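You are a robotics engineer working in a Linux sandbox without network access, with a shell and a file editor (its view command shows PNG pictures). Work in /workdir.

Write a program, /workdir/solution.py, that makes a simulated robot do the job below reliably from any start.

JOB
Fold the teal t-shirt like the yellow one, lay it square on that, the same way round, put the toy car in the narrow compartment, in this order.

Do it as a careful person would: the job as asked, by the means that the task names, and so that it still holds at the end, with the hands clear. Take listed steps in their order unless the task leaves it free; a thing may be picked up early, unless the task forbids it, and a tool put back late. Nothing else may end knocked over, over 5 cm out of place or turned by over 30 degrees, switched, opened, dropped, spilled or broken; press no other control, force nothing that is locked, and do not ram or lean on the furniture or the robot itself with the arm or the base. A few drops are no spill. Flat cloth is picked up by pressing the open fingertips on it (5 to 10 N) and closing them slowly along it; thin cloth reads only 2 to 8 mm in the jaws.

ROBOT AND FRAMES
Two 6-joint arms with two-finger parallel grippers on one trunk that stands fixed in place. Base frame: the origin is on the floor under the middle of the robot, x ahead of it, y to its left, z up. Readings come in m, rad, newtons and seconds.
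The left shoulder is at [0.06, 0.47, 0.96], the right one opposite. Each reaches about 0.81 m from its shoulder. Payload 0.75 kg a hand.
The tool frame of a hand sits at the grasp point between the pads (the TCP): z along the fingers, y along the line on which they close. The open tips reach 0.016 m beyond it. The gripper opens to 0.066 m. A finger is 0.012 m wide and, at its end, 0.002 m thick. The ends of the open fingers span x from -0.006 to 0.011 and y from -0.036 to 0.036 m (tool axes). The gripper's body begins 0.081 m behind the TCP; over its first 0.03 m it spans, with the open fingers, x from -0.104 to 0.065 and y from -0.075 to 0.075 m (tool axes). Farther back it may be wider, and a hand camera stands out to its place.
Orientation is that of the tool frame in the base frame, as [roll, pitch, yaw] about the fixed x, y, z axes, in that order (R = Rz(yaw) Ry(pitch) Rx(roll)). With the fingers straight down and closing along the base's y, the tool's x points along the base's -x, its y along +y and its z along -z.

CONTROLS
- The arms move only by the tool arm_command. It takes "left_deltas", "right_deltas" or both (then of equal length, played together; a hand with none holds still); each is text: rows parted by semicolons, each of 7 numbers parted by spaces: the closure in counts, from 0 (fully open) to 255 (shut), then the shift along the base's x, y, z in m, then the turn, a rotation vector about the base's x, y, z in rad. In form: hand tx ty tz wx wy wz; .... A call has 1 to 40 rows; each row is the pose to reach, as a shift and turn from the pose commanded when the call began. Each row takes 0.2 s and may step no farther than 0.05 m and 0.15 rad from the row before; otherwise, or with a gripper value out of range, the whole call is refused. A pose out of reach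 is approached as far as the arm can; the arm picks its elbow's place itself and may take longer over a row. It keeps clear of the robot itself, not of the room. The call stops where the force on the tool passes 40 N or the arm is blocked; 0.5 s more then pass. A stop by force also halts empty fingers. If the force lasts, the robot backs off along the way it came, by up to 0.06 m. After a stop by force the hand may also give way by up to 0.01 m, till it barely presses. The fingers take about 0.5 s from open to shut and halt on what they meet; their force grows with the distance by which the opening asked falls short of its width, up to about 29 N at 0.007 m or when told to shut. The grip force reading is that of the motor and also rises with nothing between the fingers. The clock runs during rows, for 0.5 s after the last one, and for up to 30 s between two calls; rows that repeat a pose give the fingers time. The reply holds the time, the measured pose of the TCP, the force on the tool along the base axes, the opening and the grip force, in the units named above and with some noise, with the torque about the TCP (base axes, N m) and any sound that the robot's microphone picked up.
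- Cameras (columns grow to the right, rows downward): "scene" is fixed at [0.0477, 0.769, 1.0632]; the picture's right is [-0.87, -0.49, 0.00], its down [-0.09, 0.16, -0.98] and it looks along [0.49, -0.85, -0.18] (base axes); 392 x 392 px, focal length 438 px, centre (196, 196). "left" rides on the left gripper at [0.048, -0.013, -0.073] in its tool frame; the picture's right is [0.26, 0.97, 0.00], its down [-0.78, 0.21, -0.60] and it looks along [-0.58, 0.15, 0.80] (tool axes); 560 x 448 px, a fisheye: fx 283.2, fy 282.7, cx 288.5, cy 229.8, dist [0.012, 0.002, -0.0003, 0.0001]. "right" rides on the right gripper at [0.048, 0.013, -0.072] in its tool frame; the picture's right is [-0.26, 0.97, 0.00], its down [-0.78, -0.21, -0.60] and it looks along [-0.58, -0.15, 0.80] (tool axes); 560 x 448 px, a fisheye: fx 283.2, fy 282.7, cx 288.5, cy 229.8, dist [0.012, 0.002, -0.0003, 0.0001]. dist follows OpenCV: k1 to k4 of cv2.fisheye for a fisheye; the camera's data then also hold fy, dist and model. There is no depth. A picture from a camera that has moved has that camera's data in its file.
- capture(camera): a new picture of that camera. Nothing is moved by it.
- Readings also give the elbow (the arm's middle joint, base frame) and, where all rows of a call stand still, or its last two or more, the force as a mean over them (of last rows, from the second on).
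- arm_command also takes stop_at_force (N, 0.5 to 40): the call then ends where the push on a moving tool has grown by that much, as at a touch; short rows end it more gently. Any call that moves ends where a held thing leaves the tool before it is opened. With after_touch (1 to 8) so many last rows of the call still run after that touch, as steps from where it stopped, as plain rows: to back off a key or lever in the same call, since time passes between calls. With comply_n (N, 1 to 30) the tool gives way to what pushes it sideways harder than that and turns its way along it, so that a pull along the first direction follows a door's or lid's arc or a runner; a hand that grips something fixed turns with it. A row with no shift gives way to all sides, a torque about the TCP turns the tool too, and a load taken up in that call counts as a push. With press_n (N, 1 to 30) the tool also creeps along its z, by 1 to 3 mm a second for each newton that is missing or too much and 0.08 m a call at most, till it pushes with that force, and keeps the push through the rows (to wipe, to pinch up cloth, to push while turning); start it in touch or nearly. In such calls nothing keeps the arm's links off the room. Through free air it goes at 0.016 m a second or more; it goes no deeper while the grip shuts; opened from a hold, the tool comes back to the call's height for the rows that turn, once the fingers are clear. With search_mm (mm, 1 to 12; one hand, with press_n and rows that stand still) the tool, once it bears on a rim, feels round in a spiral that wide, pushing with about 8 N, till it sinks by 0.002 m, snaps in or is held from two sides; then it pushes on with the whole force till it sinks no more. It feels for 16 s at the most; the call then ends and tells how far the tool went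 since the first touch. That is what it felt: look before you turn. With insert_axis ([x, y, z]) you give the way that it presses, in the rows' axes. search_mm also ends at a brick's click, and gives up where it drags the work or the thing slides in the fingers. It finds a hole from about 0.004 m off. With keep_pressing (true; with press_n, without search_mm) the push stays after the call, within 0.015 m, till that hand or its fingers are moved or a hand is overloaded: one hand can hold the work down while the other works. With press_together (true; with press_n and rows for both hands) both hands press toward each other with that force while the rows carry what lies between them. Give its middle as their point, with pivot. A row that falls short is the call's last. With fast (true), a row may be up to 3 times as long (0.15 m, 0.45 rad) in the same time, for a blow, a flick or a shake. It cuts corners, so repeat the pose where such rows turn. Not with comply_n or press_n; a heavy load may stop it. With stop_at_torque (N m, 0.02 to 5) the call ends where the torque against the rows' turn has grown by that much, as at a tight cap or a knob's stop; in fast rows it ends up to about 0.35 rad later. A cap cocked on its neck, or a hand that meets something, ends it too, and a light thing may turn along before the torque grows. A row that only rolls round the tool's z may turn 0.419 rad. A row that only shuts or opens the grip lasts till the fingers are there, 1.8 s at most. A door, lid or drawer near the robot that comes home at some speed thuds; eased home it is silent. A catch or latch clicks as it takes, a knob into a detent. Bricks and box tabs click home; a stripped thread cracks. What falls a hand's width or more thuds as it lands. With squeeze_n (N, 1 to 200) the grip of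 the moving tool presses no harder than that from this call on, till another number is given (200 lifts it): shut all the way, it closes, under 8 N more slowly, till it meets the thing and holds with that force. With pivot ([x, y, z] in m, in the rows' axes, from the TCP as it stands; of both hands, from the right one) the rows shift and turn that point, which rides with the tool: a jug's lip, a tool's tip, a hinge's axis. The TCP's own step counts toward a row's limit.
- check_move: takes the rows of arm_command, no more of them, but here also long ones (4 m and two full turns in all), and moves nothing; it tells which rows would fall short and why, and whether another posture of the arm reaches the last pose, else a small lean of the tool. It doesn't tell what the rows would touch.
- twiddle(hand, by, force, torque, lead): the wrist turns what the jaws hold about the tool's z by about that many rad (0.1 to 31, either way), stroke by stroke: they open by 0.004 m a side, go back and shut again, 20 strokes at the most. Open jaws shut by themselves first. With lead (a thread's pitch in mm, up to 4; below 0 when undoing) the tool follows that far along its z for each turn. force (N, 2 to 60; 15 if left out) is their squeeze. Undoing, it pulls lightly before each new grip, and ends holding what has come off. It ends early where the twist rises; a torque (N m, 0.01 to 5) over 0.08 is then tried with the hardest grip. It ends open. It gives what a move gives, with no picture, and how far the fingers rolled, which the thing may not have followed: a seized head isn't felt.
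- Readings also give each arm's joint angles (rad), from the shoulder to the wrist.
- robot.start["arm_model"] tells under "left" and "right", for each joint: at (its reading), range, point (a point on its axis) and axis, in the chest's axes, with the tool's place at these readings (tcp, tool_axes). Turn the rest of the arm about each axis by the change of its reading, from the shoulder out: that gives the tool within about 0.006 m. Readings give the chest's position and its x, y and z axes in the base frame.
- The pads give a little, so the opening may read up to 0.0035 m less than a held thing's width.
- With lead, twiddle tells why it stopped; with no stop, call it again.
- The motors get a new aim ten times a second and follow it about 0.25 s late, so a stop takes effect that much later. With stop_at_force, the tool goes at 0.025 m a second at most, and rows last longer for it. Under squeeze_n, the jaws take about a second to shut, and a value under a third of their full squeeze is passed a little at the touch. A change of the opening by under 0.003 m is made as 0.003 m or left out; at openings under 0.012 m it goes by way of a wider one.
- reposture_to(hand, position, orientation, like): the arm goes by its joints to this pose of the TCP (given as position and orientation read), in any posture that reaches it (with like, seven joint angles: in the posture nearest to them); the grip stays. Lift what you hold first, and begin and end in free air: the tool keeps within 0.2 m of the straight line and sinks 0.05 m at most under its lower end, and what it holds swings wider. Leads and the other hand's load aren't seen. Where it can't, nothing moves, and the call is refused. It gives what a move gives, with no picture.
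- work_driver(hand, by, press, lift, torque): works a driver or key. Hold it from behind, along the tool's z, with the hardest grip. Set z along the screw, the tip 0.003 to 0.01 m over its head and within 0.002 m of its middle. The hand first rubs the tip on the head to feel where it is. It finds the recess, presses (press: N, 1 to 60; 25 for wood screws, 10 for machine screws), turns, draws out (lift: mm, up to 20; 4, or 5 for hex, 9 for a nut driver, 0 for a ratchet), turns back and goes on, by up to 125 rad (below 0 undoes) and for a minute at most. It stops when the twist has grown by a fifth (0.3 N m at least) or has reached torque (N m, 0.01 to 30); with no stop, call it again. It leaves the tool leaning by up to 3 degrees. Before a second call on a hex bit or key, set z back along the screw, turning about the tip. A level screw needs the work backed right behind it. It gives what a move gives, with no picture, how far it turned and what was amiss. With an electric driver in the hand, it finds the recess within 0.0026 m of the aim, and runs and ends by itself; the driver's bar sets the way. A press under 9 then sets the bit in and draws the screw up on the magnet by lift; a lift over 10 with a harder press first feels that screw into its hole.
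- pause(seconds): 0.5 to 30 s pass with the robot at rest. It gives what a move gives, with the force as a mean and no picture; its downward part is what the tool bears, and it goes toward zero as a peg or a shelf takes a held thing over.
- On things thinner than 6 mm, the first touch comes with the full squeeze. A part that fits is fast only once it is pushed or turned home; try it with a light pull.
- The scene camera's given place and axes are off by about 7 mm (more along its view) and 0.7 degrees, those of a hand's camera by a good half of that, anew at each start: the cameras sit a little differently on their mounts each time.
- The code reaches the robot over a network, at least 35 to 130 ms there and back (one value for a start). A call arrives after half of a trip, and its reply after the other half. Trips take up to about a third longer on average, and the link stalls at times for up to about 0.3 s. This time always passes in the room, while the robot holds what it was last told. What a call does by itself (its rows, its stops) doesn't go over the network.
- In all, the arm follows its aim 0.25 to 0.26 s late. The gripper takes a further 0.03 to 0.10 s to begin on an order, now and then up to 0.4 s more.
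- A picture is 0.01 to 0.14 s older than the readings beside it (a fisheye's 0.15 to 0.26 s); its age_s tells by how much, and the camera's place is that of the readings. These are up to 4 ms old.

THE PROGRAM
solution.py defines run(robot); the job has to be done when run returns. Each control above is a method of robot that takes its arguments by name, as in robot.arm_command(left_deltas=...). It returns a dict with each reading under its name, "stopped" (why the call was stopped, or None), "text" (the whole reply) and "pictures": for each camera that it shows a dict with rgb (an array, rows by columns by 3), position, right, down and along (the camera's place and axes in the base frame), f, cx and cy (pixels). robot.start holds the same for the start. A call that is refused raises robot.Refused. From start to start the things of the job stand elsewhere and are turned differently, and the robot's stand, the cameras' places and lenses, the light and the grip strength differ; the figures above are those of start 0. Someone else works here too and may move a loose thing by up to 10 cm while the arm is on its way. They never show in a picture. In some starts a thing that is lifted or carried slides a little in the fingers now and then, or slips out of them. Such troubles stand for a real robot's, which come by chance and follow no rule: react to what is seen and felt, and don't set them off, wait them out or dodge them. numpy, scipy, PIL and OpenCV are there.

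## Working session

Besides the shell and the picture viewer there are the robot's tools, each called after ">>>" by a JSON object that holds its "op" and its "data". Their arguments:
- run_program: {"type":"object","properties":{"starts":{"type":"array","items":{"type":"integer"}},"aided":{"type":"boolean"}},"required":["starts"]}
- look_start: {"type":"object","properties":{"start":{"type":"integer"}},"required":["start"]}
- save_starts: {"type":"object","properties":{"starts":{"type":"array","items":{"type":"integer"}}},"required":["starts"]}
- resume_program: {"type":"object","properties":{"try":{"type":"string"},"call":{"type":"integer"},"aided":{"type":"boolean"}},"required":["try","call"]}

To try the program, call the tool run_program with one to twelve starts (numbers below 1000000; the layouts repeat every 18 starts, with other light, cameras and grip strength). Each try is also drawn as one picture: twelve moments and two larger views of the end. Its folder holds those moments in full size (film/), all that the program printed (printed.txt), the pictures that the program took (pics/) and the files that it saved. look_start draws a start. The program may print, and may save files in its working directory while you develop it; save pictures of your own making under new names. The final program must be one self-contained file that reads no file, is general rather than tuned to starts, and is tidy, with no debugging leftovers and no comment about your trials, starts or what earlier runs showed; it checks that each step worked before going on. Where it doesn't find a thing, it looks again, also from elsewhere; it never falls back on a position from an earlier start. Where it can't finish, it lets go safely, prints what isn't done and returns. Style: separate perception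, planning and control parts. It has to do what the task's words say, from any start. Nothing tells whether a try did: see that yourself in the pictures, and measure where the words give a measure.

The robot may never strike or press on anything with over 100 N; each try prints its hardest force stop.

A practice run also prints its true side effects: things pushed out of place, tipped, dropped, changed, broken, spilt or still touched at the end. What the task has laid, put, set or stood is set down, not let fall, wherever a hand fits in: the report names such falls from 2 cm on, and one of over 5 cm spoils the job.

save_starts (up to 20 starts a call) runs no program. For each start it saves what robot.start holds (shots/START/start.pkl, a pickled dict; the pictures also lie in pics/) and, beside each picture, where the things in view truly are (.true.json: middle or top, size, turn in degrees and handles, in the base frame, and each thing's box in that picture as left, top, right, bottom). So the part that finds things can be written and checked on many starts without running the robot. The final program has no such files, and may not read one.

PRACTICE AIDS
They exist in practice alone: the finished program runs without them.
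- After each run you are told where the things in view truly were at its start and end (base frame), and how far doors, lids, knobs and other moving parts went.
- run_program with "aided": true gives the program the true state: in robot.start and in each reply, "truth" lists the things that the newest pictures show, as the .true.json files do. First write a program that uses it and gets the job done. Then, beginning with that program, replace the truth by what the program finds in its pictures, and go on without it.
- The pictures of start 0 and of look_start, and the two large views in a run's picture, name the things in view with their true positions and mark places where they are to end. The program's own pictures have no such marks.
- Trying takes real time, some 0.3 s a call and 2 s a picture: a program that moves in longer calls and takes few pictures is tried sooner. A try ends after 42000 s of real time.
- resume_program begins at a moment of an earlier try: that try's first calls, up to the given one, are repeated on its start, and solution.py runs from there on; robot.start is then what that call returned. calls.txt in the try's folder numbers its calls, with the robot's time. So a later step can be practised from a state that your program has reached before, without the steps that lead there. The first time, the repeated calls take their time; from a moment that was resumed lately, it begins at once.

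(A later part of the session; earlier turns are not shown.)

```bash
cd /workdir; cat src/e_task.py
```

```text
# =====================================================================================
# The job
# =====================================================================================

MOST_STEPS = 40
VIEWPOINTS = ((-25, 0.0, -0.05), (20, 0.0, 0.04), (-55, 0.05, -0.12), (0, 0.12, 0.08), (-10, -0.08, 0.0))
FOLDING, LAYING, STOWING = "fold the t-shirt", "lay it on the yellow one", "put the car in the compartment"


class Job:
    """The steps of the job. Each looks first, checks what the last one left, and names the next."""

    def __init__(self, robot):
        self.robot = robot
        self.hands = Hands(robot)
        self.arms = self.hands.arms
        self.undone = [FOLDING, LAYING, STOWING]
        self.bench = self.room = self.box = self.pile = self.compartment = self.car = self.heap = None
        self.home = None            # where the box stood when it was first moved
        self.shirt_place = None
        self.collar = None          # the heading of the collar on the shirt that is being folded
        self.loose_end = None       # the heading in which a good corner to lift it by is to be sought
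        self.way_back = {}          # for each hand, how to put back what it holds
        self.back_is_up = False
        self.surveys = self.liftings = self.failed_liftings = self.turnings = self.foldings = 0

    def work(self, step, most=MOST_STEPS):
        """Go from step to step; one that fails is taken again, a few times."""
        troubles = 0
        for _ in range(most):
            try:
                if self.hands.adrift:
                    self.hands.rest()
                step, troubles = step(), 0
            except (Failure, ValueError, self.robot.Refused) as trouble:
                print(f"Trouble in {step.__name__}: {trouble}")
                self.let_go()
                troubles += step != self.spread
            if troubles > 2 and step in (self.fold_side, self.fold_across):
                step, troubles = self.start_again("it cannot be taken as it lies"), 0
            if step is None or troubles > 5:
                return

    # ---------------------------------------------------------------- looking

    def views_of(self, place, height):
        """Ever more pictures of a place, from several sides."""
        hand = "left" if place[1] > self.bench.right else "right"
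        views, side = [], SIDES[hand]
        self.hands.make_room_for(hand)
        for yaw, ahead, across in VIEWPOINTS:
            pose = viewing(self.arms[hand], place + [ahead, across * side], height, rad(yaw) * side)
            self.hands.travel(FULL_OPENING, **{hand: pose})
            views += self.hands.look(hand)
            yield views

    def look_at_shirt(self, level=0.004, height=0.45, enough=None):
        """Find the shirt; looks on till all of it is seen, or as much as is `enough`."""
        shirt = None
        for views in self.views_of(self.shirt_place, height):
            shirt = find_shirt(views, level)
            if shirt and (enough(shirt) if enough else shirt.whole and len(views) > 1):
                break
        if shirt is None:
            self.heap = None
            self.shirt_place = self.box.centre if self.shirt_place[1] > 0 else hanging_place(self.bench)
            raise Failure("the teal shirt is not seen")
        self.heap = shirt.block(0.0)._replace(top=TABLE_Z + 2 * PACKET_HEIGHT)
        self.shirt_place = self.heap.centre
        return shirt

    def look_at_box(self):
        """Find the box again, and with it what it holds; gives the pictures."""
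        for views in self.views_of(self.box.centre, 0.42):
            box = find_box(views, self.pile) if len(views) > 1 else None
            if box and dist(box.size, self.box.size) < 0.015:
                self.box_is_at(box._replace(size=self.box.size))
                return views
        raise Failure("the box is not seen")

    def box_is_at(self, box):
        self.pile, self.compartment = self.pile.carried(self.box, box), self.compartment.carried(self.box, box)
        self.box = box

    def floor_at(self, place):
        """The height of what a thing at this place would rest on."""
        if self.box.distance(place) > 0:
            return 0.0
        if self.compartment.distance(place) < 0.003:
            return COMPARTMENT_FLOOR
        return PILE_HEIGHT + PACKET_HEIGHT * (LAYING not in self.undone)

    def car_in(self, views):
        """The car in these pictures, on the table or in the box."""
        for floor in (0.0, COMPARTMENT_FLOOR, self.floor_at(self.pile.centre)):
            car = find_car(views, floor)
            if car and self.floor_at(car.centre) == floor:
                return car
        return None

    def look_at_car(self):
        """Find the car where it was last, else anywhere on the table."""
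        places = [np.array([self.bench.near + ahead, y]) for ahead in (0.15, 0.42) for y in (-0.4, -0.1, 0.2)]
        for place in [self.car.centre] + places:
            for views in itertools.islice(self.views_of(place, 0.33), 2):
                car = self.car_in(views[-1:])
                if car:
                    self.car = car
                    return
        raise Failure("the car is not seen")

    # ---------------------------------------------------------------- getting ready

    def survey(self):
        hands, views = self.hands, []
        shift = np.array([(0.0, 0.0, 0.0), (0.03, -0.05, 0.02), (-0.02, 0.04, 0.01)])[self.surveys % 3]
        self.surveys += 1
        for poses in survey_poses(shift):
            hands.travel(**poses)
            views += hands.look(*HANDS)
        table = calibrate(views, list(self.arms.values()))
        self.bench = bench_on(table)
        hands.aim = {h: hands.pose(h) for h in HANDS}
        self.pile, self.car = find_pile(views), find_car(views)
        self.box = self.pile and find_box(views, self.pile)
        shirt = find_shirt(views, 0.004)
        if not (self.box and self.car and shirt):
            raise Failure("not all things of the job are seen")
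        self.shirt_place = shirt.block(0.0).centre
        self.compartment = find_compartment(views, self.box, self.pile)
        self.room = Room(views, table, [self.box, self.car, shirt.block(0.0)])
        return self.spread

    def make_way(self, needed, wanted=()):
        """Take the car off the blocks that are needed, if may be to a place off those wanted later, too."""
        for _ in range(5):
            self.look_at_car()
            parking = parking_place(self.arms, self.bench, self.room, self.box, [*needed, *wanted], self.car)
            if min(block.distance(self.car.outline()).min() for block in needed) > 0.016:
                return
            if dist(self.car.centre, parking.centre) < 0.012:
                return
            self.carry_car(parking)
        raise Failure("the car stays in the way")

    def clear_bench(self):
        """Move the box and the car out of the space that folding takes; tells whether any was in it."""
        space, aside = folding_space(self.bench), box_off_the_bench(self.bench, self.home or self.box)
        box_in_it = self.box.offset(aside) > 0.03
        if box_in_it:
            self.make_way(passing(self.box, aside), [space])
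            self.move_box(aside, 0.015)
        car_in_it = space.distance(self.car.outline()).min() < 0
        if car_in_it:
            self.make_way([space], [self.box])
        return box_in_it or car_in_it

    # ---------------------------------------------------------------- folding

    def spread(self):
        """Lift the shirt by a sleeve, take its lowest corner, and lay it out with one side folded over."""
        hands, left = self.hands, self.arms["left"]
        self.undone = [FOLDING, LAYING, STOWING]
        shirt = self.look_at_shirt()
        if self.box.distance(shirt.outline).min() < 0 or self.shirt_place[1] < self.bench.right:
            return self.fetch
        if self.clear_bench():
            shirt = self.look_at_shirt()
        corner = corner_to_lift(left, shirt, self.bench, self.loose_end, self.failed_liftings)
        if corner is None:
            return self.fetch
        self.liftings, self.failed_liftings = self.liftings + 1, self.failed_liftings + 1
        hands.travel(FULL_OPENING, right=round_the_hanging_end(self.arms["right"], hanging_place(self.bench))[0])
        hands.pinch("left", lambda extra: corner_pinch(left, corner, 0.012 + extra), 0.03)
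        self.loose_end = self.heap = None
        hands.move(0.04, left=hoisting(left, hands.aim["left"], self.bench))
        span = self.take_hanging_end()
        hands.move(**diagonal_lay(self.arms, self.bench, span, EASY_LAY_X if self.liftings == 1 else FARTHEST_LAY_X))
        hands.release(["left"], 0.03)
        self.failed_liftings, self.turnings, self.loose_end = 0, 0, rad(-100 if self.liftings % 3 else 0)
        self.shirt_place = np.array([self.bench.near + 0.15, self.bench.right + 0.2])
        shirt = self.look_at_shirt(enough=lambda shirt: shirt.star is not None or len(shirt.views) > 1)
        lie = fit_pattern(shirt, OPEN_TOP)
        if lie.fit < 0.7 or dist(lie.table(HEM_CORNER), hands.pose("right").tip[:2]) > 0.09:
            raise Failure("the shirt has not come to lie open")
        return self.turn_over(shirt, lie)

    def take_hanging_end(self):
        """Take the hanging shirt's lowest end with the right hand; gives the length between the hands."""
        hands, arm, place, misses = self.hands, self.arms["right"], hanging_place(self.bench), 0
        for _ in range(5):
            arc = round_the_hanging_end(arm, place)
            views = hands.look("right", wait=1.0)
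            hands.move(0.04, 0.13, right=arc[1:])
            holder = hands.pose("left").tip
            ends = hanging_ends(views + hands.look("right"), holder)
            if not ends or dist(ends[0], holder) < 0.7 * HANGING_LENGTH:
                raise Failure("the shirt does not fall open")
            end = end_to_take(ends) + (0.008 * misses - 0.003) * UP
            if arm.radius(end) > LEVEL_REACH:
                place = within_level_reach(arm, place, end)
                hands.move(0.04, 0.13, right=round_the_hanging_end(arm, place)[1::-1])
                hands.move(0.01, left=holding_up(self.arms["left"], place))
                continue
            swing = free_approach(arm, place, end, ends, misses)
            way_there, way_back = (arc[1::-1], arc[:1]) if swing > 0 else ([], arc[::-1])
            approach = taking_the_end(arm, end, arm.bearing(place) + swing, 0.008 + 0.006 * misses)
            hands.move(0.03, opening=0.055, right=way_there + approach)
            hands.set_opening(["right"], SHUT, 2)
            if hands.holding["right"]:
                return dist(holder, end)
            hands.move(0.04, 0.13, FULL_OPENING, right=approach[:1] + way_back)
            misses += 1
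        raise Failure("the shirt's hanging end was not caught")

    def turn_over(self, shirt, lie):
        """Take the shoulder above the hem corner that the right hand holds, and lay the shirt on its other face."""
        hands = self.hands
        hands.pinch("left", lambda extra: shoulder_pinch(self.arms["left"], shirt, lie, 0.012 + extra), 0.026)
        held = hands.held()
        if not 0.27 < dist(held["left"].tip, held["right"].tip) < 0.36:
            raise Failure("the hands do not hold the ends of one side")
        self.back_is_up, self.heap = shirt.star is not None, None
        ways, turning = curtain_lay(self.arms, self.bench, held)
        self.turnings += 1
        hands.move(0.033, **ways)
        hands.move(0.02, right=turning)
        hands.release(HANDS)
        self.collar, self.shirt_place = np.pi / 2, np.array([self.bench.near + 0.15, self.bench.right + 0.18])
        return self.fold_side

    def fetch(self):
        """Bring a shirt that lies in the box or off the bench back onto the bench."""
        hand = min(HANDS, key=lambda h: self.arms[h].radius(self.shirt_place))
        shirt = self.look_at_shirt(self.floor_at(self.shirt_place) + 0.01)
        pose = fetching_pinch(self.arms[hand], shirt, self.loose_end, self.box, self.floor_at)
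        self.hands.make_room_for(hand)
        self.hands.pinch(hand, lambda extra: raised(pose, -extra), 0.04)
        self.hands.move(**{hand: raised(pose, 0.07)})
        self.put_down(hand)
        return self.spread

    def start_again(self, fault):
        print("The shirt is folded anew:", fault)
        self.foldings += 1
        return self.spread

    def leeway(self):
        """By how much the checks on the folds are eased, so that the job does not go round for ever."""
        return 0.002 * max(self.foldings - 1, 0)

    def fold(self, ways):
        """Make a fold with both hands; should one lose its hold, the other lays the cloth back."""
        self.way_back = {h: raised(pose, 0.015) for h, pose in self.hands.held().items()}
        self.hands.move(0.025, 0.13, **ways)
        self.way_back = {}

    def fold_side(self):
        """Once the shirt lies smooth with its back up, fold the side that is still open over it."""
        shirt = self.look_at_shirt()
        lie = fit_pattern(shirt, OPEN_SIDE)
        corner = shirt.corner_near(lie.table(HEM_CORNER))
        if lie.fit < 0.6 or abs(lie.angle) > rad(25) or corner is None or self.turnings > 5:
            return self.spread
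        folded = np.median(folded_edge(shirt, lie))
        if lie.fit < 0.85 or abs(folded - 0.078) > 0.025 or shirt.star is not None or not self.back_is_up:
            self.take_hem(corner)
            return self.turn_over(shirt, lie)
        self.collar = lie.angle + np.pi / 2
        self.hands.pinch("left", lambda extra: sleeve_pinch(self.arms["left"], shirt, lie, 0.013 + extra), 0.023)
        self.take_hem(corner)
        crease = np.clip(STRIP_WIDTH - folded, 0.076, 0.089)
        self.fold(side_fold(self.arms, lie, self.hands.held(), crease))
        self.hands.release(HANDS)
        return self.fold_across

    def take_hem(self, corner):
        self.hands.pinch("right", lambda extra: hem_pinch(self.arms["right"], corner, 0.02 + extra), 0.03, TWO_LAYERS)

    def fold_across(self):
        """Turn the strip's collar toward the robot, then fold the collar half over the hem half."""
        shirt = self.look_at_shirt(0.008, 0.48)
        strip = shirt.block(self.collar)
        if np.abs(strip.size - (STRIP_LENGTH, STRIP_WIDTH)).max() > 0.035 + self.leeway():
            return self.start_again("its sides are not folded in")
        if abs(wrap(strip.yaw - np.pi)) > rad(25):
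            self.hands.drag("left", strip_swing(self.arms["left"], self.bench, strip))
            self.collar, self.loose_end, self.shirt_place = np.pi, rad(10), np.array([self.bench.near + 0.17, 0.13])
            return self.fold_across
        strip = strip.facing(0.0)
        self.hands.scoop(flip_scoops(self.arms, shirt, strip), 0.045)
        self.fold(collar_flip(self.arms, self.bench, strip, self.hands.held()))
        self.hands.withdraw(0.04)
        self.loose_end, self.shirt_place = rad(45), self.shirt_place - [0.06, 0.0]
        return self.lay_on_pile

    # ---------------------------------------------------------------- laying

    def lay_on_pile(self):
        """Bring the box within reach of both hands, and carry the folded shirt onto the yellow one."""
        shirt = self.look_at_shirt(0.018, 0.38)
        packet = shirt.block(0.0)
        if self.box.distance(packet.centre) < 0.05:
            return self.check_pile
        fault = packet_fault(shirt, packet, self.leeway() + 0.004)
        if fault:
            return self.start_again(fault)
        self.undone = [LAYING, STOWING]
        views = self.look_at_box()
        self.pile = find_pile(views) or self.pile
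        self.compartment = find_compartment(views, self.box, self.pile)
        scoops = carry_scoops(self.arms, shirt, packet)
        place = box_for_laying(self.arms, self.bench, self.room, self.box, self.pile, scoops)
        if place is not self.box:
            self.make_way(scooping_space(packet, scoops) + passing(self.box, place, self.home or self.box))
            self.slide_box(place)
            return self.lay_on_pile
        self.hands.scoop(scoops, 0.06)
        if min(self.hands.width.values()) < BOTH_HALVES - self.leeway():
            self.hands.withdraw(0.03)
            return self.start_again("its lower half has slid aside")
        self.shirt_place = self.pile.centre
        self.hands.move(0.02, 0.08, **carrying(self.arms, packet, self.hands.held(), self.hands.width, self.pile))
        self.hands.withdraw(0.03)
        return self.check_pile

    def check_pile(self):
        shirt = self.look_at_shirt(PILE_HEIGHT + PACKET_HEIGHT, 0.42)
        fault = packet_fault(shirt, shirt.block(self.pile.yaw), self.leeway())
        if fault:
            return self.start_again(fault)
        self.look_at_box()
        local = self.pile.local(shirt.outline)
        if np.abs(np.abs([local.min(0), local.max(0)]) - PACKET_SIZE / 2).max() > 0.023 + self.leeway():
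            return self.start_again("it does not lie square on the yellow one")
        self.undone = [STOWING]
        return self.put_box_back

    # ---------------------------------------------------------------- the car and the box

    def put_box_back(self):
        if self.home:
            self.move_box(self.home, 0.018)
            self.home = None
        return self.stow_car

    def stow_car(self):
        """Put the car into the narrow compartment, till it is seen there."""
        self.look_at_box()
        self.look_at_car()
        if self.compartment.distance(self.car.centre) > 0:
            self.carry_car(self.car._replace(centre=self.compartment.centre, yaw=self.compartment.yaw + np.pi / 2))
            return self.stow_car
        self.undone = []
        return None

    def carry_car(self, goal):
        """Carry the car to its goal or, if no hand reaches both, to where the other hand can take it on."""
        hands, obstacles, place = self.hands, [self.box, self.heap], box_off_the_car(self.room, self.box, self.car)
        if place is not self.box:
            self.slide_box(place)
            return
        able = [h for h in HANDS if self.arms[h].radius([self.car.centre, goal.centre]).max() < CAR_REACH]
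        hand = min(able or HANDS, key=lambda h: self.arms[h].radius(self.car.centre))
        arm = self.arms[hand]
        goal = goal if able else handover_place(self.arms, self.bench, self.room, obstacles, self.car)
        goal = goal._replace(top=TABLE_Z + self.floor_at(goal.centre) + CAR_HEIGHT)
        hands.make_room_for(hand)
        hands.travel(FULL_OPENING, **{hand: raised(car_grip(arm, self.car), 0.11)})
        car = self.car_in(hands.look(hand))
        if car is None or dist(car.centre, self.car.centre) > 0.02:
            raise Failure("the car is no longer where it was")
        grip = car_grip(arm, car)
        higher = hands.grip_body(hand, grip, CAR_BODY[1])
        way = [raised(pose, higher) for pose in (grip, *car_way(arm, obstacles, car, goal))]
        self.way_back = {hand: way[-2::-1]}
        hands.move(0.022, **{hand: way[1:]})
        hands.move(0.012, **{hand: hands.corrected(hand, raised(car_grip(arm, goal), higher - 0.002))})
        hands.release([hand], hands.width[hand] + 0.006)
        self.car, self.way_back = goal, {}

    def move_box(self, place, leeway):
        """Slide the box till it is seen to stand at this place."""
        for attempt in range(4):
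            self.look_at_box()
            if self.box.offset(place) < leeway + 0.005 * attempt:
                return
            self.slide_box(place)
        raise Failure("the box does not come to its place")

    def slide_box(self, place):
        """Take the box by its end wall and slide it."""
        hands, arm = self.hands, self.arms["right"]
        hands.make_room_for("right")
        hands.travel(0.03, right=wall_grip(arm, self.box, 0.17))
        hands.move(0.018, right=wall_grip(arm, self.box, 0.047))
        hands.set_opening(["right"], SHUT, 3)
        self.way_back = {"right": []}
        if not hands.holding["right"]:
            raise Failure("the box's wall was not caught")
        self.home = self.home or self.box
        hands.move(0.02, 0.06, right=wall_grip(arm, place, 0.047, wall_twist(self.box, place)))
        hands.release(["right"], 0.03)
        self.way_back = {}
        self.box_is_at(place)

    # ---------------------------------------------------------------- ending

    def let_go(self):
        """Set down what the hands hold, and send them to rest."""
        hands = self.hands
        holding = [h for h in HANDS if hands.holding[h]][:1]
        hands.holding = {h: False for h in HANDS}
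        for action in (lambda: hands.release([h for h in HANDS if h not in holding], 0.04),
                       *2 * [lambda: [self.put_down(h) for h in holding if hands.opening[h] == SHUT], hands.rest]):
            try:
                action()
            except (Failure, self.robot.Refused) as trouble:
                print("Trouble in letting go:", trouble)
        self.way_back = {}

    def put_down(self, hand):
        """Put what this hand holds back where it was taken, else on the bench."""
        hands, pose = self.hands, self.hands.aim[hand]
        on_the_table = self.heap and self.heap.centre[0] > self.bench.near + 0.05
        if hand in self.way_back:
            hands.move(**{hand: self.way_back[hand]})
        elif on_the_table and pose.tip[2] < TABLE_Z + 0.06:
            hands.move(**{hand: Pose(np.maximum(pose.tip, [self.bench.near + 0.03, -1.0, 0.0]), pose.R)})
        else:
            self.shirt_place = hanging_place(self.bench)
            self.loose_end = self.arms[hand].bearing(self.shirt_place) + np.pi
            hands.make_room_for(hand)
            hands.move(0.035, **{hand: setting_down(self.arms[hand], pose, self.bench)})
        hands.release([hand], max(hands.width[hand] + 0.006, 0.04), 0.14)

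    def tidy_up(self):
        self.put_box_back()
        self.hands.rest()


def run(robot):
    job = Job(robot)
    job.work(job.survey)
    job.work(job.tidy_up, 3)
    print("Not done: " + ", ".join(job.undone) if job.undone else "The job is done.")
```

```bash
cd /workdir; cat src/d_control.py; cat src/a_geometry.py
```

```text
# =====================================================================================
# Control: moving
# =====================================================================================

ROW_SHIFT, ROW_TURN, ROWS_PER_CALL = 0.048, 0.145, 40
SHUT, EMPTY_WIDTH, TWO_LAYERS, BOTH_HALVES = 0.0, 0.0007, 0.0016, 0.005


def rows_needed(a, b, shift=ROW_SHIFT, turn=ROW_TURN):
    travel = max(dist(a.tip, b.tip), dist(tcp(a), tcp(b)))
    return int(max(np.ceil(travel / shift), np.ceil(np.linalg.norm(rotvec(b.R @ a.R.T)) / turn), 1))


def tcp(pose):
    return pose.tip - TIP * pose.R[:, 2]


def row_text(origin, rows):
    lines = []
    for pose, opening in rows:
        closure = int(round(255 * np.clip(1 - opening / FULL_OPENING, 0, 1)))
        change = np.r_[tcp(pose) - tcp(origin), rotvec(pose.R @ origin.R.T)]
        lines.append(f"{closure} " + " ".join(f"{x:.5f}" for x in change))
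    return "; ".join(lines)


def early_end(reply):
    """Why a call ended before its last row was done, or None."""
    return reply["stopped"] or next((line for line in reply["text"].splitlines() if "out of reach" in line), None)


def listed(ways):
    return {h: [way] if isinstance(way, Pose) else list(way) for h, way in ways.items()}


class Body:
    """Moves the hands in true coordinates, and keeps the newest readings."""

    def __init__(self, robot):
        self.robot = robot
        chest = np.array(robot.start["chest position"])
        self.arms = {h: Arm(robot.start["arm_model"][h], chest) for h in HANDS}
        self.take(robot.start)
        self.opening = {h: FULL_OPENING for h in HANDS}
        self.holding = {h: False for h in HANDS}
        self.sent, self.aim, self.lag, self.adrift = {}, {}, {}, True
        for hand in HANDS:
            self.restart(hand)

    def take(self, reply):
        self.read, self.width = {}, {}
        for hand in HANDS:
            R = Rotation.from_euler("xyz", reply[hand + "_orientation"]).as_matrix()
            self.read[hand] = Pose(np.array(reply[hand + "_position"]) + TIP * R[:, 2], R)
            self.width[hand] = reply[hand + "_width"]

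    def restart(self, hand):
        """Go on from the measured pose, which is roughly the robot's command after a stop."""
        self.sent[hand], self.aim[hand] = self.read[hand], self.pose(hand)
        self.lag[hand], self.adrift = np.zeros(6), True

    def rest(self):
        """Send both hands to their resting poses, which makes the commanded poses known exactly."""
        for hand, pose in REST.items():
            self.take(self.robot.reposture_to(
                hand=hand, position=tcp(pose).tolist(), like=np.insert(self.arms[hand].inverse(pose), 2, 0).tolist(),
                orientation=Rotation.from_matrix(pose.R).as_euler("xyz").tolist()))
            self.restart(hand)
            self.sent[hand] = pose
        self.adrift = False

    def pose(self, hand):
        return self.arms[hand].true_pose(self.read[hand])

    def held(self):
        """Where the fingertips truly are, with the axes that they were sent to."""
        return {h: Pose(self.pose(h).tip, self.aim[h].R) for h in HANDS}

    def look(self, *hands, wait=0.5):
        """Pictures from these hands' cameras, once all has come to rest."""
        self.take(self.robot.pause(seconds=wait))
        self.check_holds()
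        return [View(self.robot.capture(camera=h)["pictures"][h], self.arms[h], self.read[h]) for h in hands]

    def commands(self, hand, path):
        """The poses to command for a true path: joint errors, friction and limits are allowed for."""
        arm, lag, poses = self.arms[hand], self.lag[hand], []
        before = arm.inverse(self.aim[hand])
        for pose in path:
            q = arm.inverse(pose)
            lifting = np.array([0.004, 0.0042 * abs(arm.gravity_torque(q)[1]), 0.014, 0.004, 0.005, 0.005])
            lowering = np.array([0.004, 0.0, 0.002, 0.004, 0.003, 0.005])
            lag = np.clip(lag + 4 * (q - before), -lifting, lowering)
            command = np.clip(q - arm.joint_error(q) + lag, *(arm.limits + [0.02, -0.02]).T)
            poses.append((arm.forward(command), lag))
            before = q
        return poses

    def play(self, paths, openings=None):
        """Run equally long true paths, one for each hand named, with one opening or one for each pose."""
        count = max(map(len, paths.values()), default=0)
        done, stops = 0, 0
        while done < count:
            commands = {h: self.commands(h, paths[h][done:]) for h in paths}
            rows, index, last = {h: [] for h in paths}, [], dict(self.sent)
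            for i in range(count - done):
                parts = max(rows_needed(last[h], commands[h][i][0]) for h in paths)
                if index and len(index) + parts > ROWS_PER_CALL:
                    break
                for h in paths:
                    opening = self.opening[h] if openings is None else np.broadcast_to(openings, count)[done + i]
                    rows[h] += [(between(last[h], commands[h][i][0], (k + 1) / parts), opening) for k in range(parts)]
                    last[h] = commands[h][i][0]
                index += [i] * parts
            reply = self.robot.arm_command(**{h + "_deltas": row_text(self.sent[h], rows[h]) for h in paths})
            self.take(reply)
            trouble = early_end(reply)
            row = re.search(r"row (\d+)", trouble or "")
            row = min(int(row[1]), len(index)) - 1 if row else -1
            for h in paths:
                self.sent[h], self.lag[h] = commands[h][index[row]]
                self.aim[h], self.opening[h] = paths[h][done + index[row]], rows[h][row][1]
                if reply["stopped"] or h in (trouble or ""):
                    self.restart(h)
            self.check_holds(trouble if "left the tool" in (trouble or "") else "")
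            done, stops = done + index[row] + 1, stops + bool(trouble)
            if stops > 2 or "force" in (trouble or ""):
                raise Failure("an arm is held up: " + trouble)

    def check_holds(self, slip=""):
        lost = [h for h in HANDS if self.holding[h] and (self.width[h] < EMPTY_WIDTH or h + " hand" in slip)]
        for hand in lost:
            self.holding[hand] = False
        if lost:
            raise Failure(f"the {' and the '.join(lost)} hand lost its hold")

    def check_reach(self, hand, pose):
        if self.arms[hand].margin(pose) < -0.05:
            raise Failure(f"the {hand} arm does not reach {np.round(pose.tip, 2)}")

    def lines(self, starts, ways, step, turn):
        """Paths along straight lines through the poses, the hands going leg by leg together."""
        paths, at = {h: [] for h in ways}, dict(starts)
        for leg in zip(*ways.values()):
            ends = dict(zip(ways, leg))
            for h, end in ends.items():
                self.check_reach(h, end)
            count = max(rows_needed(at[h], ends[h], step, turn) for h in ways)
            for h in ways:
                paths[h] += [between(at[h], ends[h], (i + 1) / count) for i in range(count)]
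            at.update(ends)
        return paths

    def move(self, step=0.028, turn=0.1, opening=None, **ways):
        """Move the hands named along straight lines through their poses."""
        self.play(self.lines(self.aim, listed(ways), step, turn), opening)

    def travel(self, opening=None, step=0.025, **ways):
        """Move the hands named to their first poses by turning each joint evenly, then on along lines."""
        ways, spans, count = listed(ways), {}, 1
        for h, (end, *_) in ways.items():
            self.check_reach(h, end)
            spans[h] = self.arms[h].inverse(self.aim[h]), self.arms[h].inverse(end)
            coarse = [self.arms[h].forward(q) for q in np.linspace(*spans[h], 7)]
            count = max(count, *(rows_needed(a, b, 0.04 / 6, 0.125 / 6) for a, b in zip(coarse, coarse[1:])))
        onward = self.lines({h: way[0] for h, way in ways.items()}, {h: way[1:] for h, way in ways.items()}, step, 0.1)
        paths = {h: [self.arms[h].forward(q) for q in np.linspace(*spans[h], count + 1)[1:]] + onward[h] for h in ways}
        self.play(paths, opening)

    def set_opening(self, hands, opening, rows=1):
        """Open or shut the fingers where they are."""
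        ramp = np.linspace(max((self.opening[h] for h in hands), default=0), opening, rows + 1)[1:]
        self.holding.update({h: False for h in hands})
        self.play({h: [raised(self.aim[h], 0.0002 * (i % 2 - 1)) for i in range(rows + 1)] for h in hands},
                  [*ramp, opening])
        self.holding.update({h: opening == SHUT and self.width[h] > EMPTY_WIDTH for h in hands})


# =====================================================================================
# Control: taking hold and letting go
# =====================================================================================

class Hands(Body):
    """The ways in which the hands take hold of things."""

    def make_room_for(self, hand):
        """Park the other hand, unless it holds something."""
        other = HANDS[1 - HANDS.index(hand)]
        if not self.holding[other] and dist(self.aim[other].tip, PARKED[other].tip) > 0.01:
            self.travel(FULL_OPENING, **{other: PARKED[other]})

    def pressing(self, hand, pose, force):
        """The pose to aim at for the soft arm to press at `pose` with about this force."""
        return raised(pose, -force * self.arms[hand].radius(pose.tip) ** 2 / 310)

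    def corrected(self, hand, pose):
        """The pose to aim at for the hand to get to `pose`, given how far it is off its aim now."""
        return Pose(pose.tip - self.pose(hand).tip + self.aim[hand].tip, pose.R)

    def pinch(self, hand, plan, opening=0.024, least=EMPTY_WIDTH):
        """Pinch up flat cloth, if may be to the `least` thickness; plan(extra) is so much farther from its edge."""
        arm = self.arms[hand]
        for extra, wanted in ((0.0, least), (0.004, least), (0.009, EMPTY_WIDTH)):
            pose = plan(extra)
            self.travel(opening + 2 * extra, **{hand: [raised(pose, 0.075 if extra else 0.12), raised(pose, 0.025)]})
            creep = np.append(along(arm.bearing(pose.tip)) * 0.02 * max(arm.radius(pose.tip) - 0.4, 0), -0.002)
            self.move(0.009, **{hand: self.pressing(hand, self.corrected(hand, Pose(pose.tip - creep, pose.R)), 7)})
            self.set_opening([hand], SHUT, 5)
            if self.width[hand] > wanted:
                return
            self.release([hand], opening, 0.05)
        raise Failure("the cloth was not caught")

    def scoop(self, scoops, opening):
        """Slide the lower fingers under the cloth's edges and shut on all its layers."""
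        table, widths = {h: 0.0 for h in HANDS}, [*np.linspace(opening, SHUT, 6), SHUT, SHUT, SHUT]

        def pose(hand, depth, height, width=opening):
            return scooping(scoops[hand], depth, table[hand] + height, width)

        self.travel(opening, **{h: [pose(h, -0.02, 0.14), pose(h, -0.018, 0.03)] for h in HANDS})
        self.move(0.006, **{h: pose(h, -0.014, -0.002) for h in HANDS})
        table = {h: self.pose(h).tip[2] - pose(h, 0.0, 0.0).tip[2] for h in HANDS}
        if self.adrift or max(table.values()) > 0.015:
            raise Failure("a hand has come down on something")
        shutting = {h: [pose(h, scoops[h].depth, 0.0016 + 0.0007 * i, width) for i, width in enumerate(widths)]
                    for h in HANDS}
        self.move(0.01, **{h: [pose(h, -0.014, 0.0), shutting[h][0]] for h in HANDS})
        self.play({h: shutting[h][2:] for h in HANDS}, widths[1:-1])
        if min(self.width.values()) < EMPTY_WIDTH:
            self.withdraw(0.03)
            raise Failure("the cloth's edge was not caught")
        self.holding.update({h: True for h in HANDS})

    def grip_body(self, hand, pose, width):
        """Shut on a thing's body, higher up if wider parts are in the way; gives by how much higher."""
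        for higher in (0.0, 0.004, 0.008):
            self.move(0.02, opening=0.056, **{hand: raised(pose, 0.04)})
            self.move(0.015, **{hand: self.corrected(hand, raised(pose, higher))})
            self.set_opening([hand], SHUT, 3)
            caught = self.width[hand] / width
            if 0.75 < caught < (1.4 if higher < 0.008 else 1.9):
                return higher
            self.set_opening([hand], 0.056)
            if caught <= 0.75:
                break
        raise Failure("the thing was not caught by its body")

    def drag(self, hand, poses):
        """Draw cloth along under the open fingertips."""
        self.travel(FULL_OPENING, **{hand: [raised(poses[0], 0.12), raised(poses[0], 0.04)]})
        self.move(0.015, **{hand: self.pressing(hand, poses[0], 4)})
        self.move(0.02, 0.07, **{hand: [self.pressing(hand, pose, 4) for pose in poses[1:]]})
        self.move(**{hand: raised(poses[-1], 0.1)})

    def release(self, hands, opening=0.025, up=0.1):
        self.set_opening(hands, opening)
        poses = {h: raised(self.aim[h], up) for h in hands}
        self.move(**{h: pose if self.arms[h].margin(pose) > 0.05 else reaching(self.arms[h], pose.tip, yaw_of(pose))
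                     for h, pose in poses.items()})

    def withdraw(self, opening):
        """Open both hands, the lower fingers staying where they are, and draw them out from under the cloth."""
        widths = [*np.linspace(max(self.width.values()), opening, 5)[1:], opening]
        self.holding.update({h: False for h in HANDS})
        self.play({h: [opened(self.aim[h], width - self.width[h]) for width in widths] for h in HANDS}, widths)
        self.move(0.018, **{h: [backed(self.aim[h], 0.06), raised(backed(self.aim[h], 0.06), 0.08)] for h in HANDS})
"""Fold the teal t-shirt, lay it on the yellow one and put the toy car in the narrow compartment."""
import itertools
import re
from collections import namedtuple

import cv2
import numpy as np
from scipy import ndimage
from scipy.optimize import least_squares, minimize
from scipy.spatial import cKDTree
from scipy.spatial.transform import Rotation

# =====================================================================================
# Geometry
# =====================================================================================

HANDS = ("left", "right")
TABLE_Z = 0.74
TIP = 0.016                     # the fingertips lie this far beyond the TCP
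FULL_OPENING = 0.066
UP = np.array([0.0, 0.0, 1.0])
FINGERS_DOWN = np.diag([-1.0, 1.0, -1.0])
rad = np.radians

Pose = namedtuple("Pose", "tip R")      # the point between the fingertips and the tool's axes


class Failure(Exception):
    """A step that could not be done."""


def unit(v):
    v = np.asarray(v, float)
    return v / max(np.linalg.norm(v), 1e-12)


def rot(w):
    return cv2.Rodrigues(np.asarray(w, float).reshape(3, 1))[0]


def rotvec(R):
    return Rotation.from_matrix(R).as_rotvec()


def nearest_rotation(M):
    u, _, v = np.linalg.svd(M)
    return u @ v


def wrap(angle):
    return (angle + np.pi) % (2 * np.pi) - np.pi


def heading(v):
    return float(np.arctan2(v[1], v[0]))


def along(angle):
    return np.array([np.cos(angle), np.sin(angle)])


def perp(v):
    return np.array([-v[1], v[0]])


def dist(a, b):
    return float(np.linalg.norm(np.asarray(a, float) - b))


def above(xy, height):
    return np.array([xy[0], xy[1], TABLE_Z + height])


def tool_axes(yaw, lean=0.0, toward=None):
    """Fingers down with the camera facing `yaw`, the tips then swung by `lean` to `toward`."""
    toward = yaw if toward is None else toward
    return rot(lean * np.array([np.sin(toward), -np.cos(toward), 0.0])) @ rot(UP * yaw) @ FINGERS_DOWN


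def between(a, b, t):
    return Pose(a.tip + t * (b.tip - a.tip), rot(t * rotvec(b.R @ a.R.T)) @ a.R)


class Arm:
    """Kinematics of one arm, and the errors between its readings and its true pose."""

    LINK_MASSES = (0.8, 0.8, 0.9)

    def __init__(self, model, chest):
        real = [0, 1, 3, 4, 5, 6]
        self.q0 = np.array(model["at"])[real]
        self.limits = np.array(model["range"])[real]
        self.points = np.array(model["point"])[real] + chest
        self.axes = np.array([unit(a) for a in np.array(model["axis"])[real]])
        self.p0 = np.array(model["tcp"]) + chest
        self.R0 = nearest_rotation(np.array(model["tool_axes"]).T)
        self.shoulder = self.points[1]
        upper = self.points[2] - self.points[1]
        self.lengths = (np.linalg.norm(upper), dist(self.points[4], self.points[2]),
                        dist(self.p0, self.points[4]))
        self.sign = np.sign(self.axes[0, 2])
        self.bend = np.arctan2(upper[:2] @ along(self.sign * self.q0[0]), upper[2]) - self.q0[1]
        self.limits[2, 0] = self.bend + 0.1
        self.errors = np.zeros(18)      # joint offsets, joint sags, camera turn, camera shift

    def frames(self, q):
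        """Points on the joints' axes, these axes, and the TCP's place and axes."""
        R, t, points, axes = np.eye(3), np.zeros(3), [], []
        for point, axis, angle in zip(self.points, self.axes, q - self.q0):
            points.append(R @ point + t)
            axes.append(R @ axis)
            turn = rot(axis * angle)
            t, R = R @ (point - turn @ point) + t, R @ turn
        return np.array(points), np.array(axes), R @ self.p0 + t, R @ self.R0

    def forward(self, q):
        p, R = self.frames(q)[2:]
        return Pose(p + TIP * R[:, 2], R)

    def inverse(self, pose):
        """The joint angles for a pose; those of the stretched arm if it lies too far."""
        l1, l2, l3 = self.lengths
        z = pose.R[:, 2]
        wrist = pose.tip - (l3 + TIP) * z - self.shoulder
        swing, reach = heading(wrist), np.clip(np.linalg.norm(wrist), abs(l1 - l2) + 1e-6, l1 + l2 - 1e-6)
        upper = (np.arctan2(np.hypot(*wrist[:2]), wrist[2])
                 - np.arccos((l1 ** 2 + reach ** 2 - l2 ** 2) / (2 * l1 * reach)))
        lower = upper + np.pi - np.arccos((l1 ** 2 + l2 ** 2 - reach ** 2) / (2 * l1 * l2))
        side = np.append(perp(along(swing)), 0.0)
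        forearm = np.append(along(swing) * np.sin(lower), np.cos(lower))
        hinge = unit(np.cross(forearm, z))
        return np.array([
            self.sign * swing, upper - self.bend, lower - upper + self.bend,
            self.sign * np.arctan2(np.cross(side, hinge) @ forearm, side @ hinge),
            np.arccos(np.clip(forearm @ z, -1, 1)),
            self.sign * np.arctan2(np.cross(hinge, pose.R[:, 1]) @ z, hinge @ pose.R[:, 1])])

    def margin(self, pose):
        """The angle by which the nearest joint stays off its limit; below zero if out of reach."""
        q = self.inverse(pose)
        return float(min((q - self.limits[:, 0]).min(), (self.limits[:, 1] - q).min(), q[4] - 0.1))

    def gravity_torque(self, q):
        points, axes, _, R = self.frames(q)
        centres = [(points[1] + points[2]) / 2, (points[2] + points[4]) / 2, points[4] + 0.09 * R[:, 2]]
        torque = np.zeros(6)
        for centre, mass, last in zip(centres, self.LINK_MASSES, (1, 2, 5)):
            moments = np.cross(centre - points[:last + 1], -9.81 * mass * UP)
            torque[:last + 1] += (moments * axes[:last + 1]).sum(1)
        return torque

    def joint_error(self, q):
        return self.errors[:6] + self.errors[6:12] * self.gravity_torque(q)

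    def true_pose(self, read):
        q = self.inverse(read)
        return self.forward(q + self.joint_error(q))

    def bearing(self, point):
        return heading(np.asarray(point)[:2] - self.shoulder[:2])

    def radius(self, point):
        return np.linalg.norm(np.asarray(point)[..., :2] - self.shoulder[:2], axis=-1)


class Camera:
    """A picture with the place and the lens of its camera."""

    def __init__(self, picture):
        self.rgb = picture["rgb"]
        self.p = np.array(picture["position"], float)
        self.R = nearest_rotation(np.array([picture["right"], picture["down"], picture["along"]]).T)
        self.focal = np.array([picture["f"], picture.get("fy", picture["f"])])
        self.centre = np.array([picture["cx"], picture["cy"]])
        self.k = np.array(picture["dist"]) if "dist" in picture else None

    def stretch(self, angle):
        a2 = angle * angle
        return 1 + a2 * (self.k[0] + a2 * (self.k[1] + a2 * (self.k[2] + a2 * self.k[3])))

    def project(self, points):
        local = (np.asarray(points, float) - self.p) @ self.R
        if self.k is None:
            return local[..., :2] / np.maximum(local[..., 2:], 1e-6) * self.focal + self.centre
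        off_axis = np.hypot(local[..., 0], local[..., 1])
        angle = np.arctan2(off_axis, local[..., 2])
        scale = angle * self.stretch(angle) / np.maximum(off_axis, 1e-9)
        return local[..., :2] * scale[..., None] * self.focal + self.centre

    def own_rays(self, pixels):
        m = (np.asarray(pixels, float) - self.centre) / self.focal
        bent = np.maximum(np.linalg.norm(m, axis=-1), 1e-9)
        angle = np.arctan(bent)
        if self.k is not None:
            for _ in range(6):
                angle = bent / self.stretch(angle)
        return np.concatenate([m * (np.sin(angle) / bent)[..., None], np.cos(angle)[..., None]], -1)

    def rays(self, pixels):
        return self.own_rays(pixels) @ self.R.T

    def on_plane(self, pixels, z):
        d = self.rays(pixels)
        return self.p + d * ((z - self.p[2]) / d[..., 2])[..., None]
```

```bash
cd /workdir; cat src/b3_shirt.py; ls runs/073_start209 runs/073_start209/film; ls runs/073_start209/pics | wc -l; grep -n "stopped\|passed its" runs/073_start209/calls.txt | cut -c1-300 | head; head -c 1500 runs/073_start209/calls.txt
```

```text
# =====================================================================================
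# Perception: the teal shirt
# =====================================================================================

Corner = namedtuple("Corner", "place inward sharpness")


class Shirt(namedtuple("Shirt", "outline z star whole views")):
    """The lying shirt: its outline (counter-clockwise, a point every 2 mm) and that line's height, the middle of
    its print if that shows, whether all of the outline was in sight, and the pictures that it was found in."""

    def block(self, direction):
        return block_around(self.outline, TABLE_Z).facing(direction)

    def corners(self, side=0.03):
        """The outline's jutting corners; `sharpness` is the angle by which the outline turns there."""
        steps, outline = int(side / 0.002), self.outline
        before, after = outline - np.roll(outline, steps, 0), np.roll(outline, -steps, 0) - outline
        turn = wrap(np.arctan2(after[:, 1], after[:, 0]) - np.arctan2(before[:, 1], before[:, 0]))
        peaks = (turn == ndimage.maximum_filter1d(turn, 2 * steps, mode="wrap")) & (turn > rad(30))
        return [Corner(outline[i], unit(unit(after[i]) - unit(before[i])), turn[i]) for i in np.nonzero(peaks)[0]]

    def corner_near(self, place):
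        near = [c for c in self.corners(0.024) if c.sharpness > rad(45) and dist(c.place, place) < 0.035]
        return min(near, key=lambda c: dist(c.place, place), default=None)

    def nearest(self, place):
        return self.outline[np.argmin(np.linalg.norm(self.outline - place, axis=1))]

    def sides(self, block, ahead):
        """Its left and its right edge, so far ahead of the middle of its block."""
        local = block.local(self.outline)
        across = local[np.abs(local[:, 0] - ahead) < 0.005, 1]
        return block.at([(ahead, across.max()), (ahead, across.min())])


def find_shirt(views, height):
    """The shirt whose edges lie at this height over the table, or None."""
    z = TABLE_Z + height
    plan = Plan(z, (0.1, -0.55), (0.95, 0.7), 0.002)
    share, seen = plan.blend(views, lambda view: coloured(view, "teal"))
    outlines = plan.patches(cv2.morphologyEx((share > 0.7).astype(np.uint8), cv2.MORPH_CLOSE, disc(2)), 0.006)
    if not outlines:
        return None
    outline = outlines[0] if cv2.contourArea(np.float32(outlines[0]), True) > 0 else outlines[0][::-1]
    outline = ndimage.gaussian_filter1d(outline, 1.0, axis=0, mode="wrap")
    run = np.r_[0, np.cumsum(np.linalg.norm(np.roll(outline, -1, 0) - outline, axis=1))]
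    outline = np.c_[tuple(np.interp(np.arange(0, run[-1], 0.002), run[:-1], line, period=run[-1])
                          for line in outline.T)]
    rim = cv2.dilate(plan.filled(outline), disc(4)) - cv2.erode(plan.filled(outline), disc(1))
    return Shirt(outline, z, star_centre(views, outline, z), bool(seen[rim > 0].all()), list(views))


PACKET_SIZE, STAR_TO_COLLAR, CREASE_LENGTH = np.array([0.195, 0.18]), 0.111, 0.04


def creased_area(shirt, packet):
    """The area of the dark creases on the folded shirt's chest, in the view that shows most of it."""
    plan = Plan(shirt.z, packet.centre - 0.15, packet.centre + 0.15, 0.001)
    chest = cv2.erode(plan.filled(shirt.outline), disc(14)) > 0
    chest &= packet.local(plan.points)[..., 0] < packet.local(shirt.star)[0] + 0.048
    cloths = [plan.blend([view], lambda view: coloured(view, "teal"))[0] > 0.5 for view in shirt.views]
    best = np.argmax([cloth[chest].sum() for cloth in cloths])
    cloth = cv2.erode(cloths[best].astype(np.uint8), disc(3)) > 0
    light = plan.blend([shirt.views[best]], lambda view: view.rgb[..., 1])[0]
    light = np.log(cv2.GaussianBlur(light.astype(np.float32), (0, 0), 1.3) + 4)
    dark = cv2.morphologyEx(np.where(cloth, light, np.median(light[cloth])), cv2.MORPH_BLACKHAT, disc(6))
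    return np.sum(dark[cloth & chest] > 0.14) * plan.cell ** 2


def sticking_out(shirt, packet):
    """How far a part juts from either side of the folded shirt."""
    edges = np.abs([packet.local(shirt.sides(packet, share * packet.size[0]))[:, 1]
                    for share in np.linspace(-0.45, 0.45, 19)])
    return (edges.max(0) - np.percentile(edges, 65, axis=0)).max()


def packet_fault(shirt, packet, leeway):
    """What keeps the folded shirt from being neat, or None."""
    if shirt.star is None:
        return "its front is not on top"
    star = packet.local(shirt.star)
    faults = {"it is not of the yellow one's size": np.abs(packet.size - PACKET_SIZE).max() - 0.02,
              "its collar is tucked in": star[0] + STAR_TO_COLLAR - packet.size[0] / 2 - 0.015,
              "its collar is off the middle": abs(star[1]) - 0.02,
              "a part of it sticks out": sticking_out(shirt, packet) - 0.014,
              "it is creased": creased_area(shirt, packet) / CREASE_LENGTH - 0.006}
    worst = max(faults, key=faults.get)
    return worst if faults[worst] > leeway else None


def hanging_ends(views, holder):
    """The ends of the hanging shirt, the lowest first: for each, its middle 2 cm above its tip."""
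    offsets = np.arange(-0.14, 0.141, 0.004)
    heights = np.arange(holder[2] - 0.5, holder[2] - 0.15, 0.004)
    space = np.stack(np.meshgrid(holder[0] + offsets, holder[1] + offsets, heights, indexing="ij"), -1)
    possible, witnesses = np.ones(space.shape[:3], bool), np.zeros(space.shape[:3])
    for view in views:
        pixels = view.project(space.reshape(-1, len(heights), 3))
        teal = cv2.dilate(coloured(view, "teal").astype(np.uint8), disc(1))
        teal, seen = (sample(image, pixels).reshape(possible.shape) > 0.5 for image in (teal, ~view.hidden))
        possible &= teal | ~seen
        witnesses += teal
    labels, count = ndimage.label(possible & (witnesses >= 2))
    if not count:
        return []
    cloth = labels == 1 + np.argmax(np.bincount(labels.ravel())[1:])
    underside = np.where(cloth.any(2), cloth.argmax(2), len(heights))
    ends = []
    for level in range(underside.min(), underside.min() + 12):
        lobes = ndimage.label(underside <= level + 5, np.ones((3, 3)))[0]
        for lobe in np.unique(lobes[underside == level]):
            if underside[lobes == lobe].min() == level:
                ends.append(np.append(space[lobes == lobe, 0, :2].mean(0), heights[0] + 0.004 * level + 0.016))
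    return ends


# The shirt's pattern: across from its middle line, and up from its hem.
HEM_CORNER, ARMPIT, SLEEVE_TIP, SHOULDER = np.array([(0.135, 0.0), (0.146, 0.217), (0.231, 0.272), (0.128, 0.332)])
SLEEVE = [ARMPIT, (0.182, 0.202), SLEEVE_TIP, SHOULDER]
COLLAR = [(0.056, 0.368), (0.05, 0.376), (0.025, 0.364), (0.0, 0.362)]
MIRROR = np.array([-1.0, 1.0])


def stitched(corners):
    """Points every 6 mm along a line through the corners."""
    corners = np.array(corners, float)
    return np.concatenate([np.linspace(a, b, int(dist(a, b) / 0.006) + 1, endpoint=False)
                           for a, b in zip(corners, corners[1:])])


OPEN_SIDE = stitched([(0.0, 0.0), HEM_CORNER] + SLEEVE + COLLAR)
OPEN_TOP = stitched([(0.142, 0.14)] + SLEEVE + COLLAR + [MIRROR * p for p in COLLAR[-2::-1] + [SHOULDER]])


class Lie(namedtuple("Lie", "origin angle fit")):
    """How the pattern lies on the table, and the share of it that the outline bears out."""

    def axes(self):
        return np.array([along(self.angle), perp(along(self.angle))])

    def table(self, points):
        return self.origin + np.asarray(points) @ self.axes()

    def pattern(self, places):
        return (np.asarray(places)[..., :2] - self.origin) @ self.axes().T


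def fit_pattern(shirt, part, tip=SLEEVE_TIP):
    """Where a part of the pattern fits the shirt's outline best; `tip` is a corner of that part."""
    tree = cKDTree(shirt.outline)

    def gaps(x):
        return tree.query(Lie(x[:2], x[2], 0).table(part))[0]

    tries = [np.append(corner.place - Lie(0.0, angle, 0).table(tip), angle)
             for corner in shirt.corners() for angle in rad(np.arange(0, 360, 6))]
    tries.sort(key=lambda x: np.minimum(gaps(x), 0.025).sum())
    fits = [minimize(lambda x: np.log1p((gaps(x) / 0.005) ** 2).sum(), x, method="Nelder-Mead",
                     options={"initial_simplex": x + np.r_[np.zeros((1, 3)), np.diag([0.01, 0.01, 0.06])],
                              "xatol": 3e-4, "fatol": 0.1}) for x in tries[:4]]
    if not fits:
        return Lie(np.zeros(2), 0.0, 0.0)
    x = min(fits, key=lambda fit: fit.fun).x
    return Lie(x[:2], wrap(x[2]), float(np.mean(gaps(x) < 0.012)))


def open_sleeves(shirt):
    """A place on the upper edge of the sleeve that lies flat to the left of the collar, if there is one."""
    lie = fit_pattern(shirt, OPEN_TOP * MIRROR, SLEEVE_TIP * MIRROR)
    if lie.fit < max(0.85, fit_pattern(shirt, OPEN_TOP).fit - 0.02):
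        return []
    tip, shoulder, armpit = lie.table(MIRROR * [SLEEVE_TIP, SHOULDER, ARMPIT])
    return [Corner(shirt.nearest(0.65 * tip + 0.35 * shoulder), unit(armpit - tip), np.pi / 2)]


def folded_edge(shirt, lie):
    """How far from the middle line the side opposite the open one ends, from the hem to the shoulder."""
    points = lie.pattern(shirt.outline)
    return np.array([-points[np.abs(points[:, 1] - up) < 0.004, 0].min(initial=0.0)
                     for up in np.linspace(0.03, 0.32, 16)])
runs/073_start209:
calls.txt
film
film.png
pics
printed.txt
solution.py

runs/073_start209/film:
00_0s.png
01_69s.png
02_131s.png
03_213s.png
04_353s.png
05_550s.png
06_854s.png
07_1054s.png
08_1301s.png
09_1603s.png
10_1975s.png
11_2427s.png
478
1 1.2 s reposture_to
2 2.4 s reposture_to
3 3.5 s arm_command
4 4.6 s pause
5 4.7 s capture
6 4.9 s capture
7 7.4 s arm_command
8 8.5 s pause
9 8.6 s capture
10 8.8 s capture
11 11.1 s arm_command
12 12.2 s pause
13 12.4 s capture
14 12.5 s capture
15 15.4 s arm_command
16 16.5 s pause
17 16.7 s capture
18 16.8 s capture
19 18.5 s arm_command
20 19.6 s pause
21 19.8 s capture
22 19.9 s capture
23 22.8 s arm_command
24 23.9 s pause
25 24.0 s capture
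26 24.2 s capture
27 27.1 s arm_command
28 28.2 s pause
29 28.4 s capture
30 28.5 s capture
31 32.8 s arm_command
32 34.0 s pause
33 34.1 s capture
34 34.3 s capture
35 56.1 s arm_command
36 57.4 s arm_command
37 58.5 s pause
38 58.6 s capture
39 60.8 s arm_command
40 61.9 s pause
41 62.0 s capture
42 66.0 s arm_command
43 69.4 s arm_command
44 70.6 s arm_command
45 72.7 s arm_command
46 77.0 s arm_command
47 78.6 s pause
48 78.8 s capture
49 82.2 s arm_command
50 83.4 s pause
51 83.5 s capture
52 85.9 s arm_command
53 87.2 s arm_command
54 94.9 s arm_command
55 96.1 s arm_command
56 97.5 s arm_command
57 100.5 s arm_command
58 101.7 s pause
59 101.8 s capture
60 105.0 s arm_command
61 106.2 s arm_command
62 108.8 s arm_command
63 117.6 s arm_command
64 119.5 s arm_command
65 121.5 s arm_command
66 122.5 s arm_command
67 124.1 s arm_command
68 126.6 s arm_command
69 129.6 s arm_command
70 130.8 s pause
71 130.9 s capture
72 133.0 s arm_command
73 134.1 s pause
74 134.3 s capture
75 139.7 s arm_command
76 140.9 s arm_command
77 143.
```

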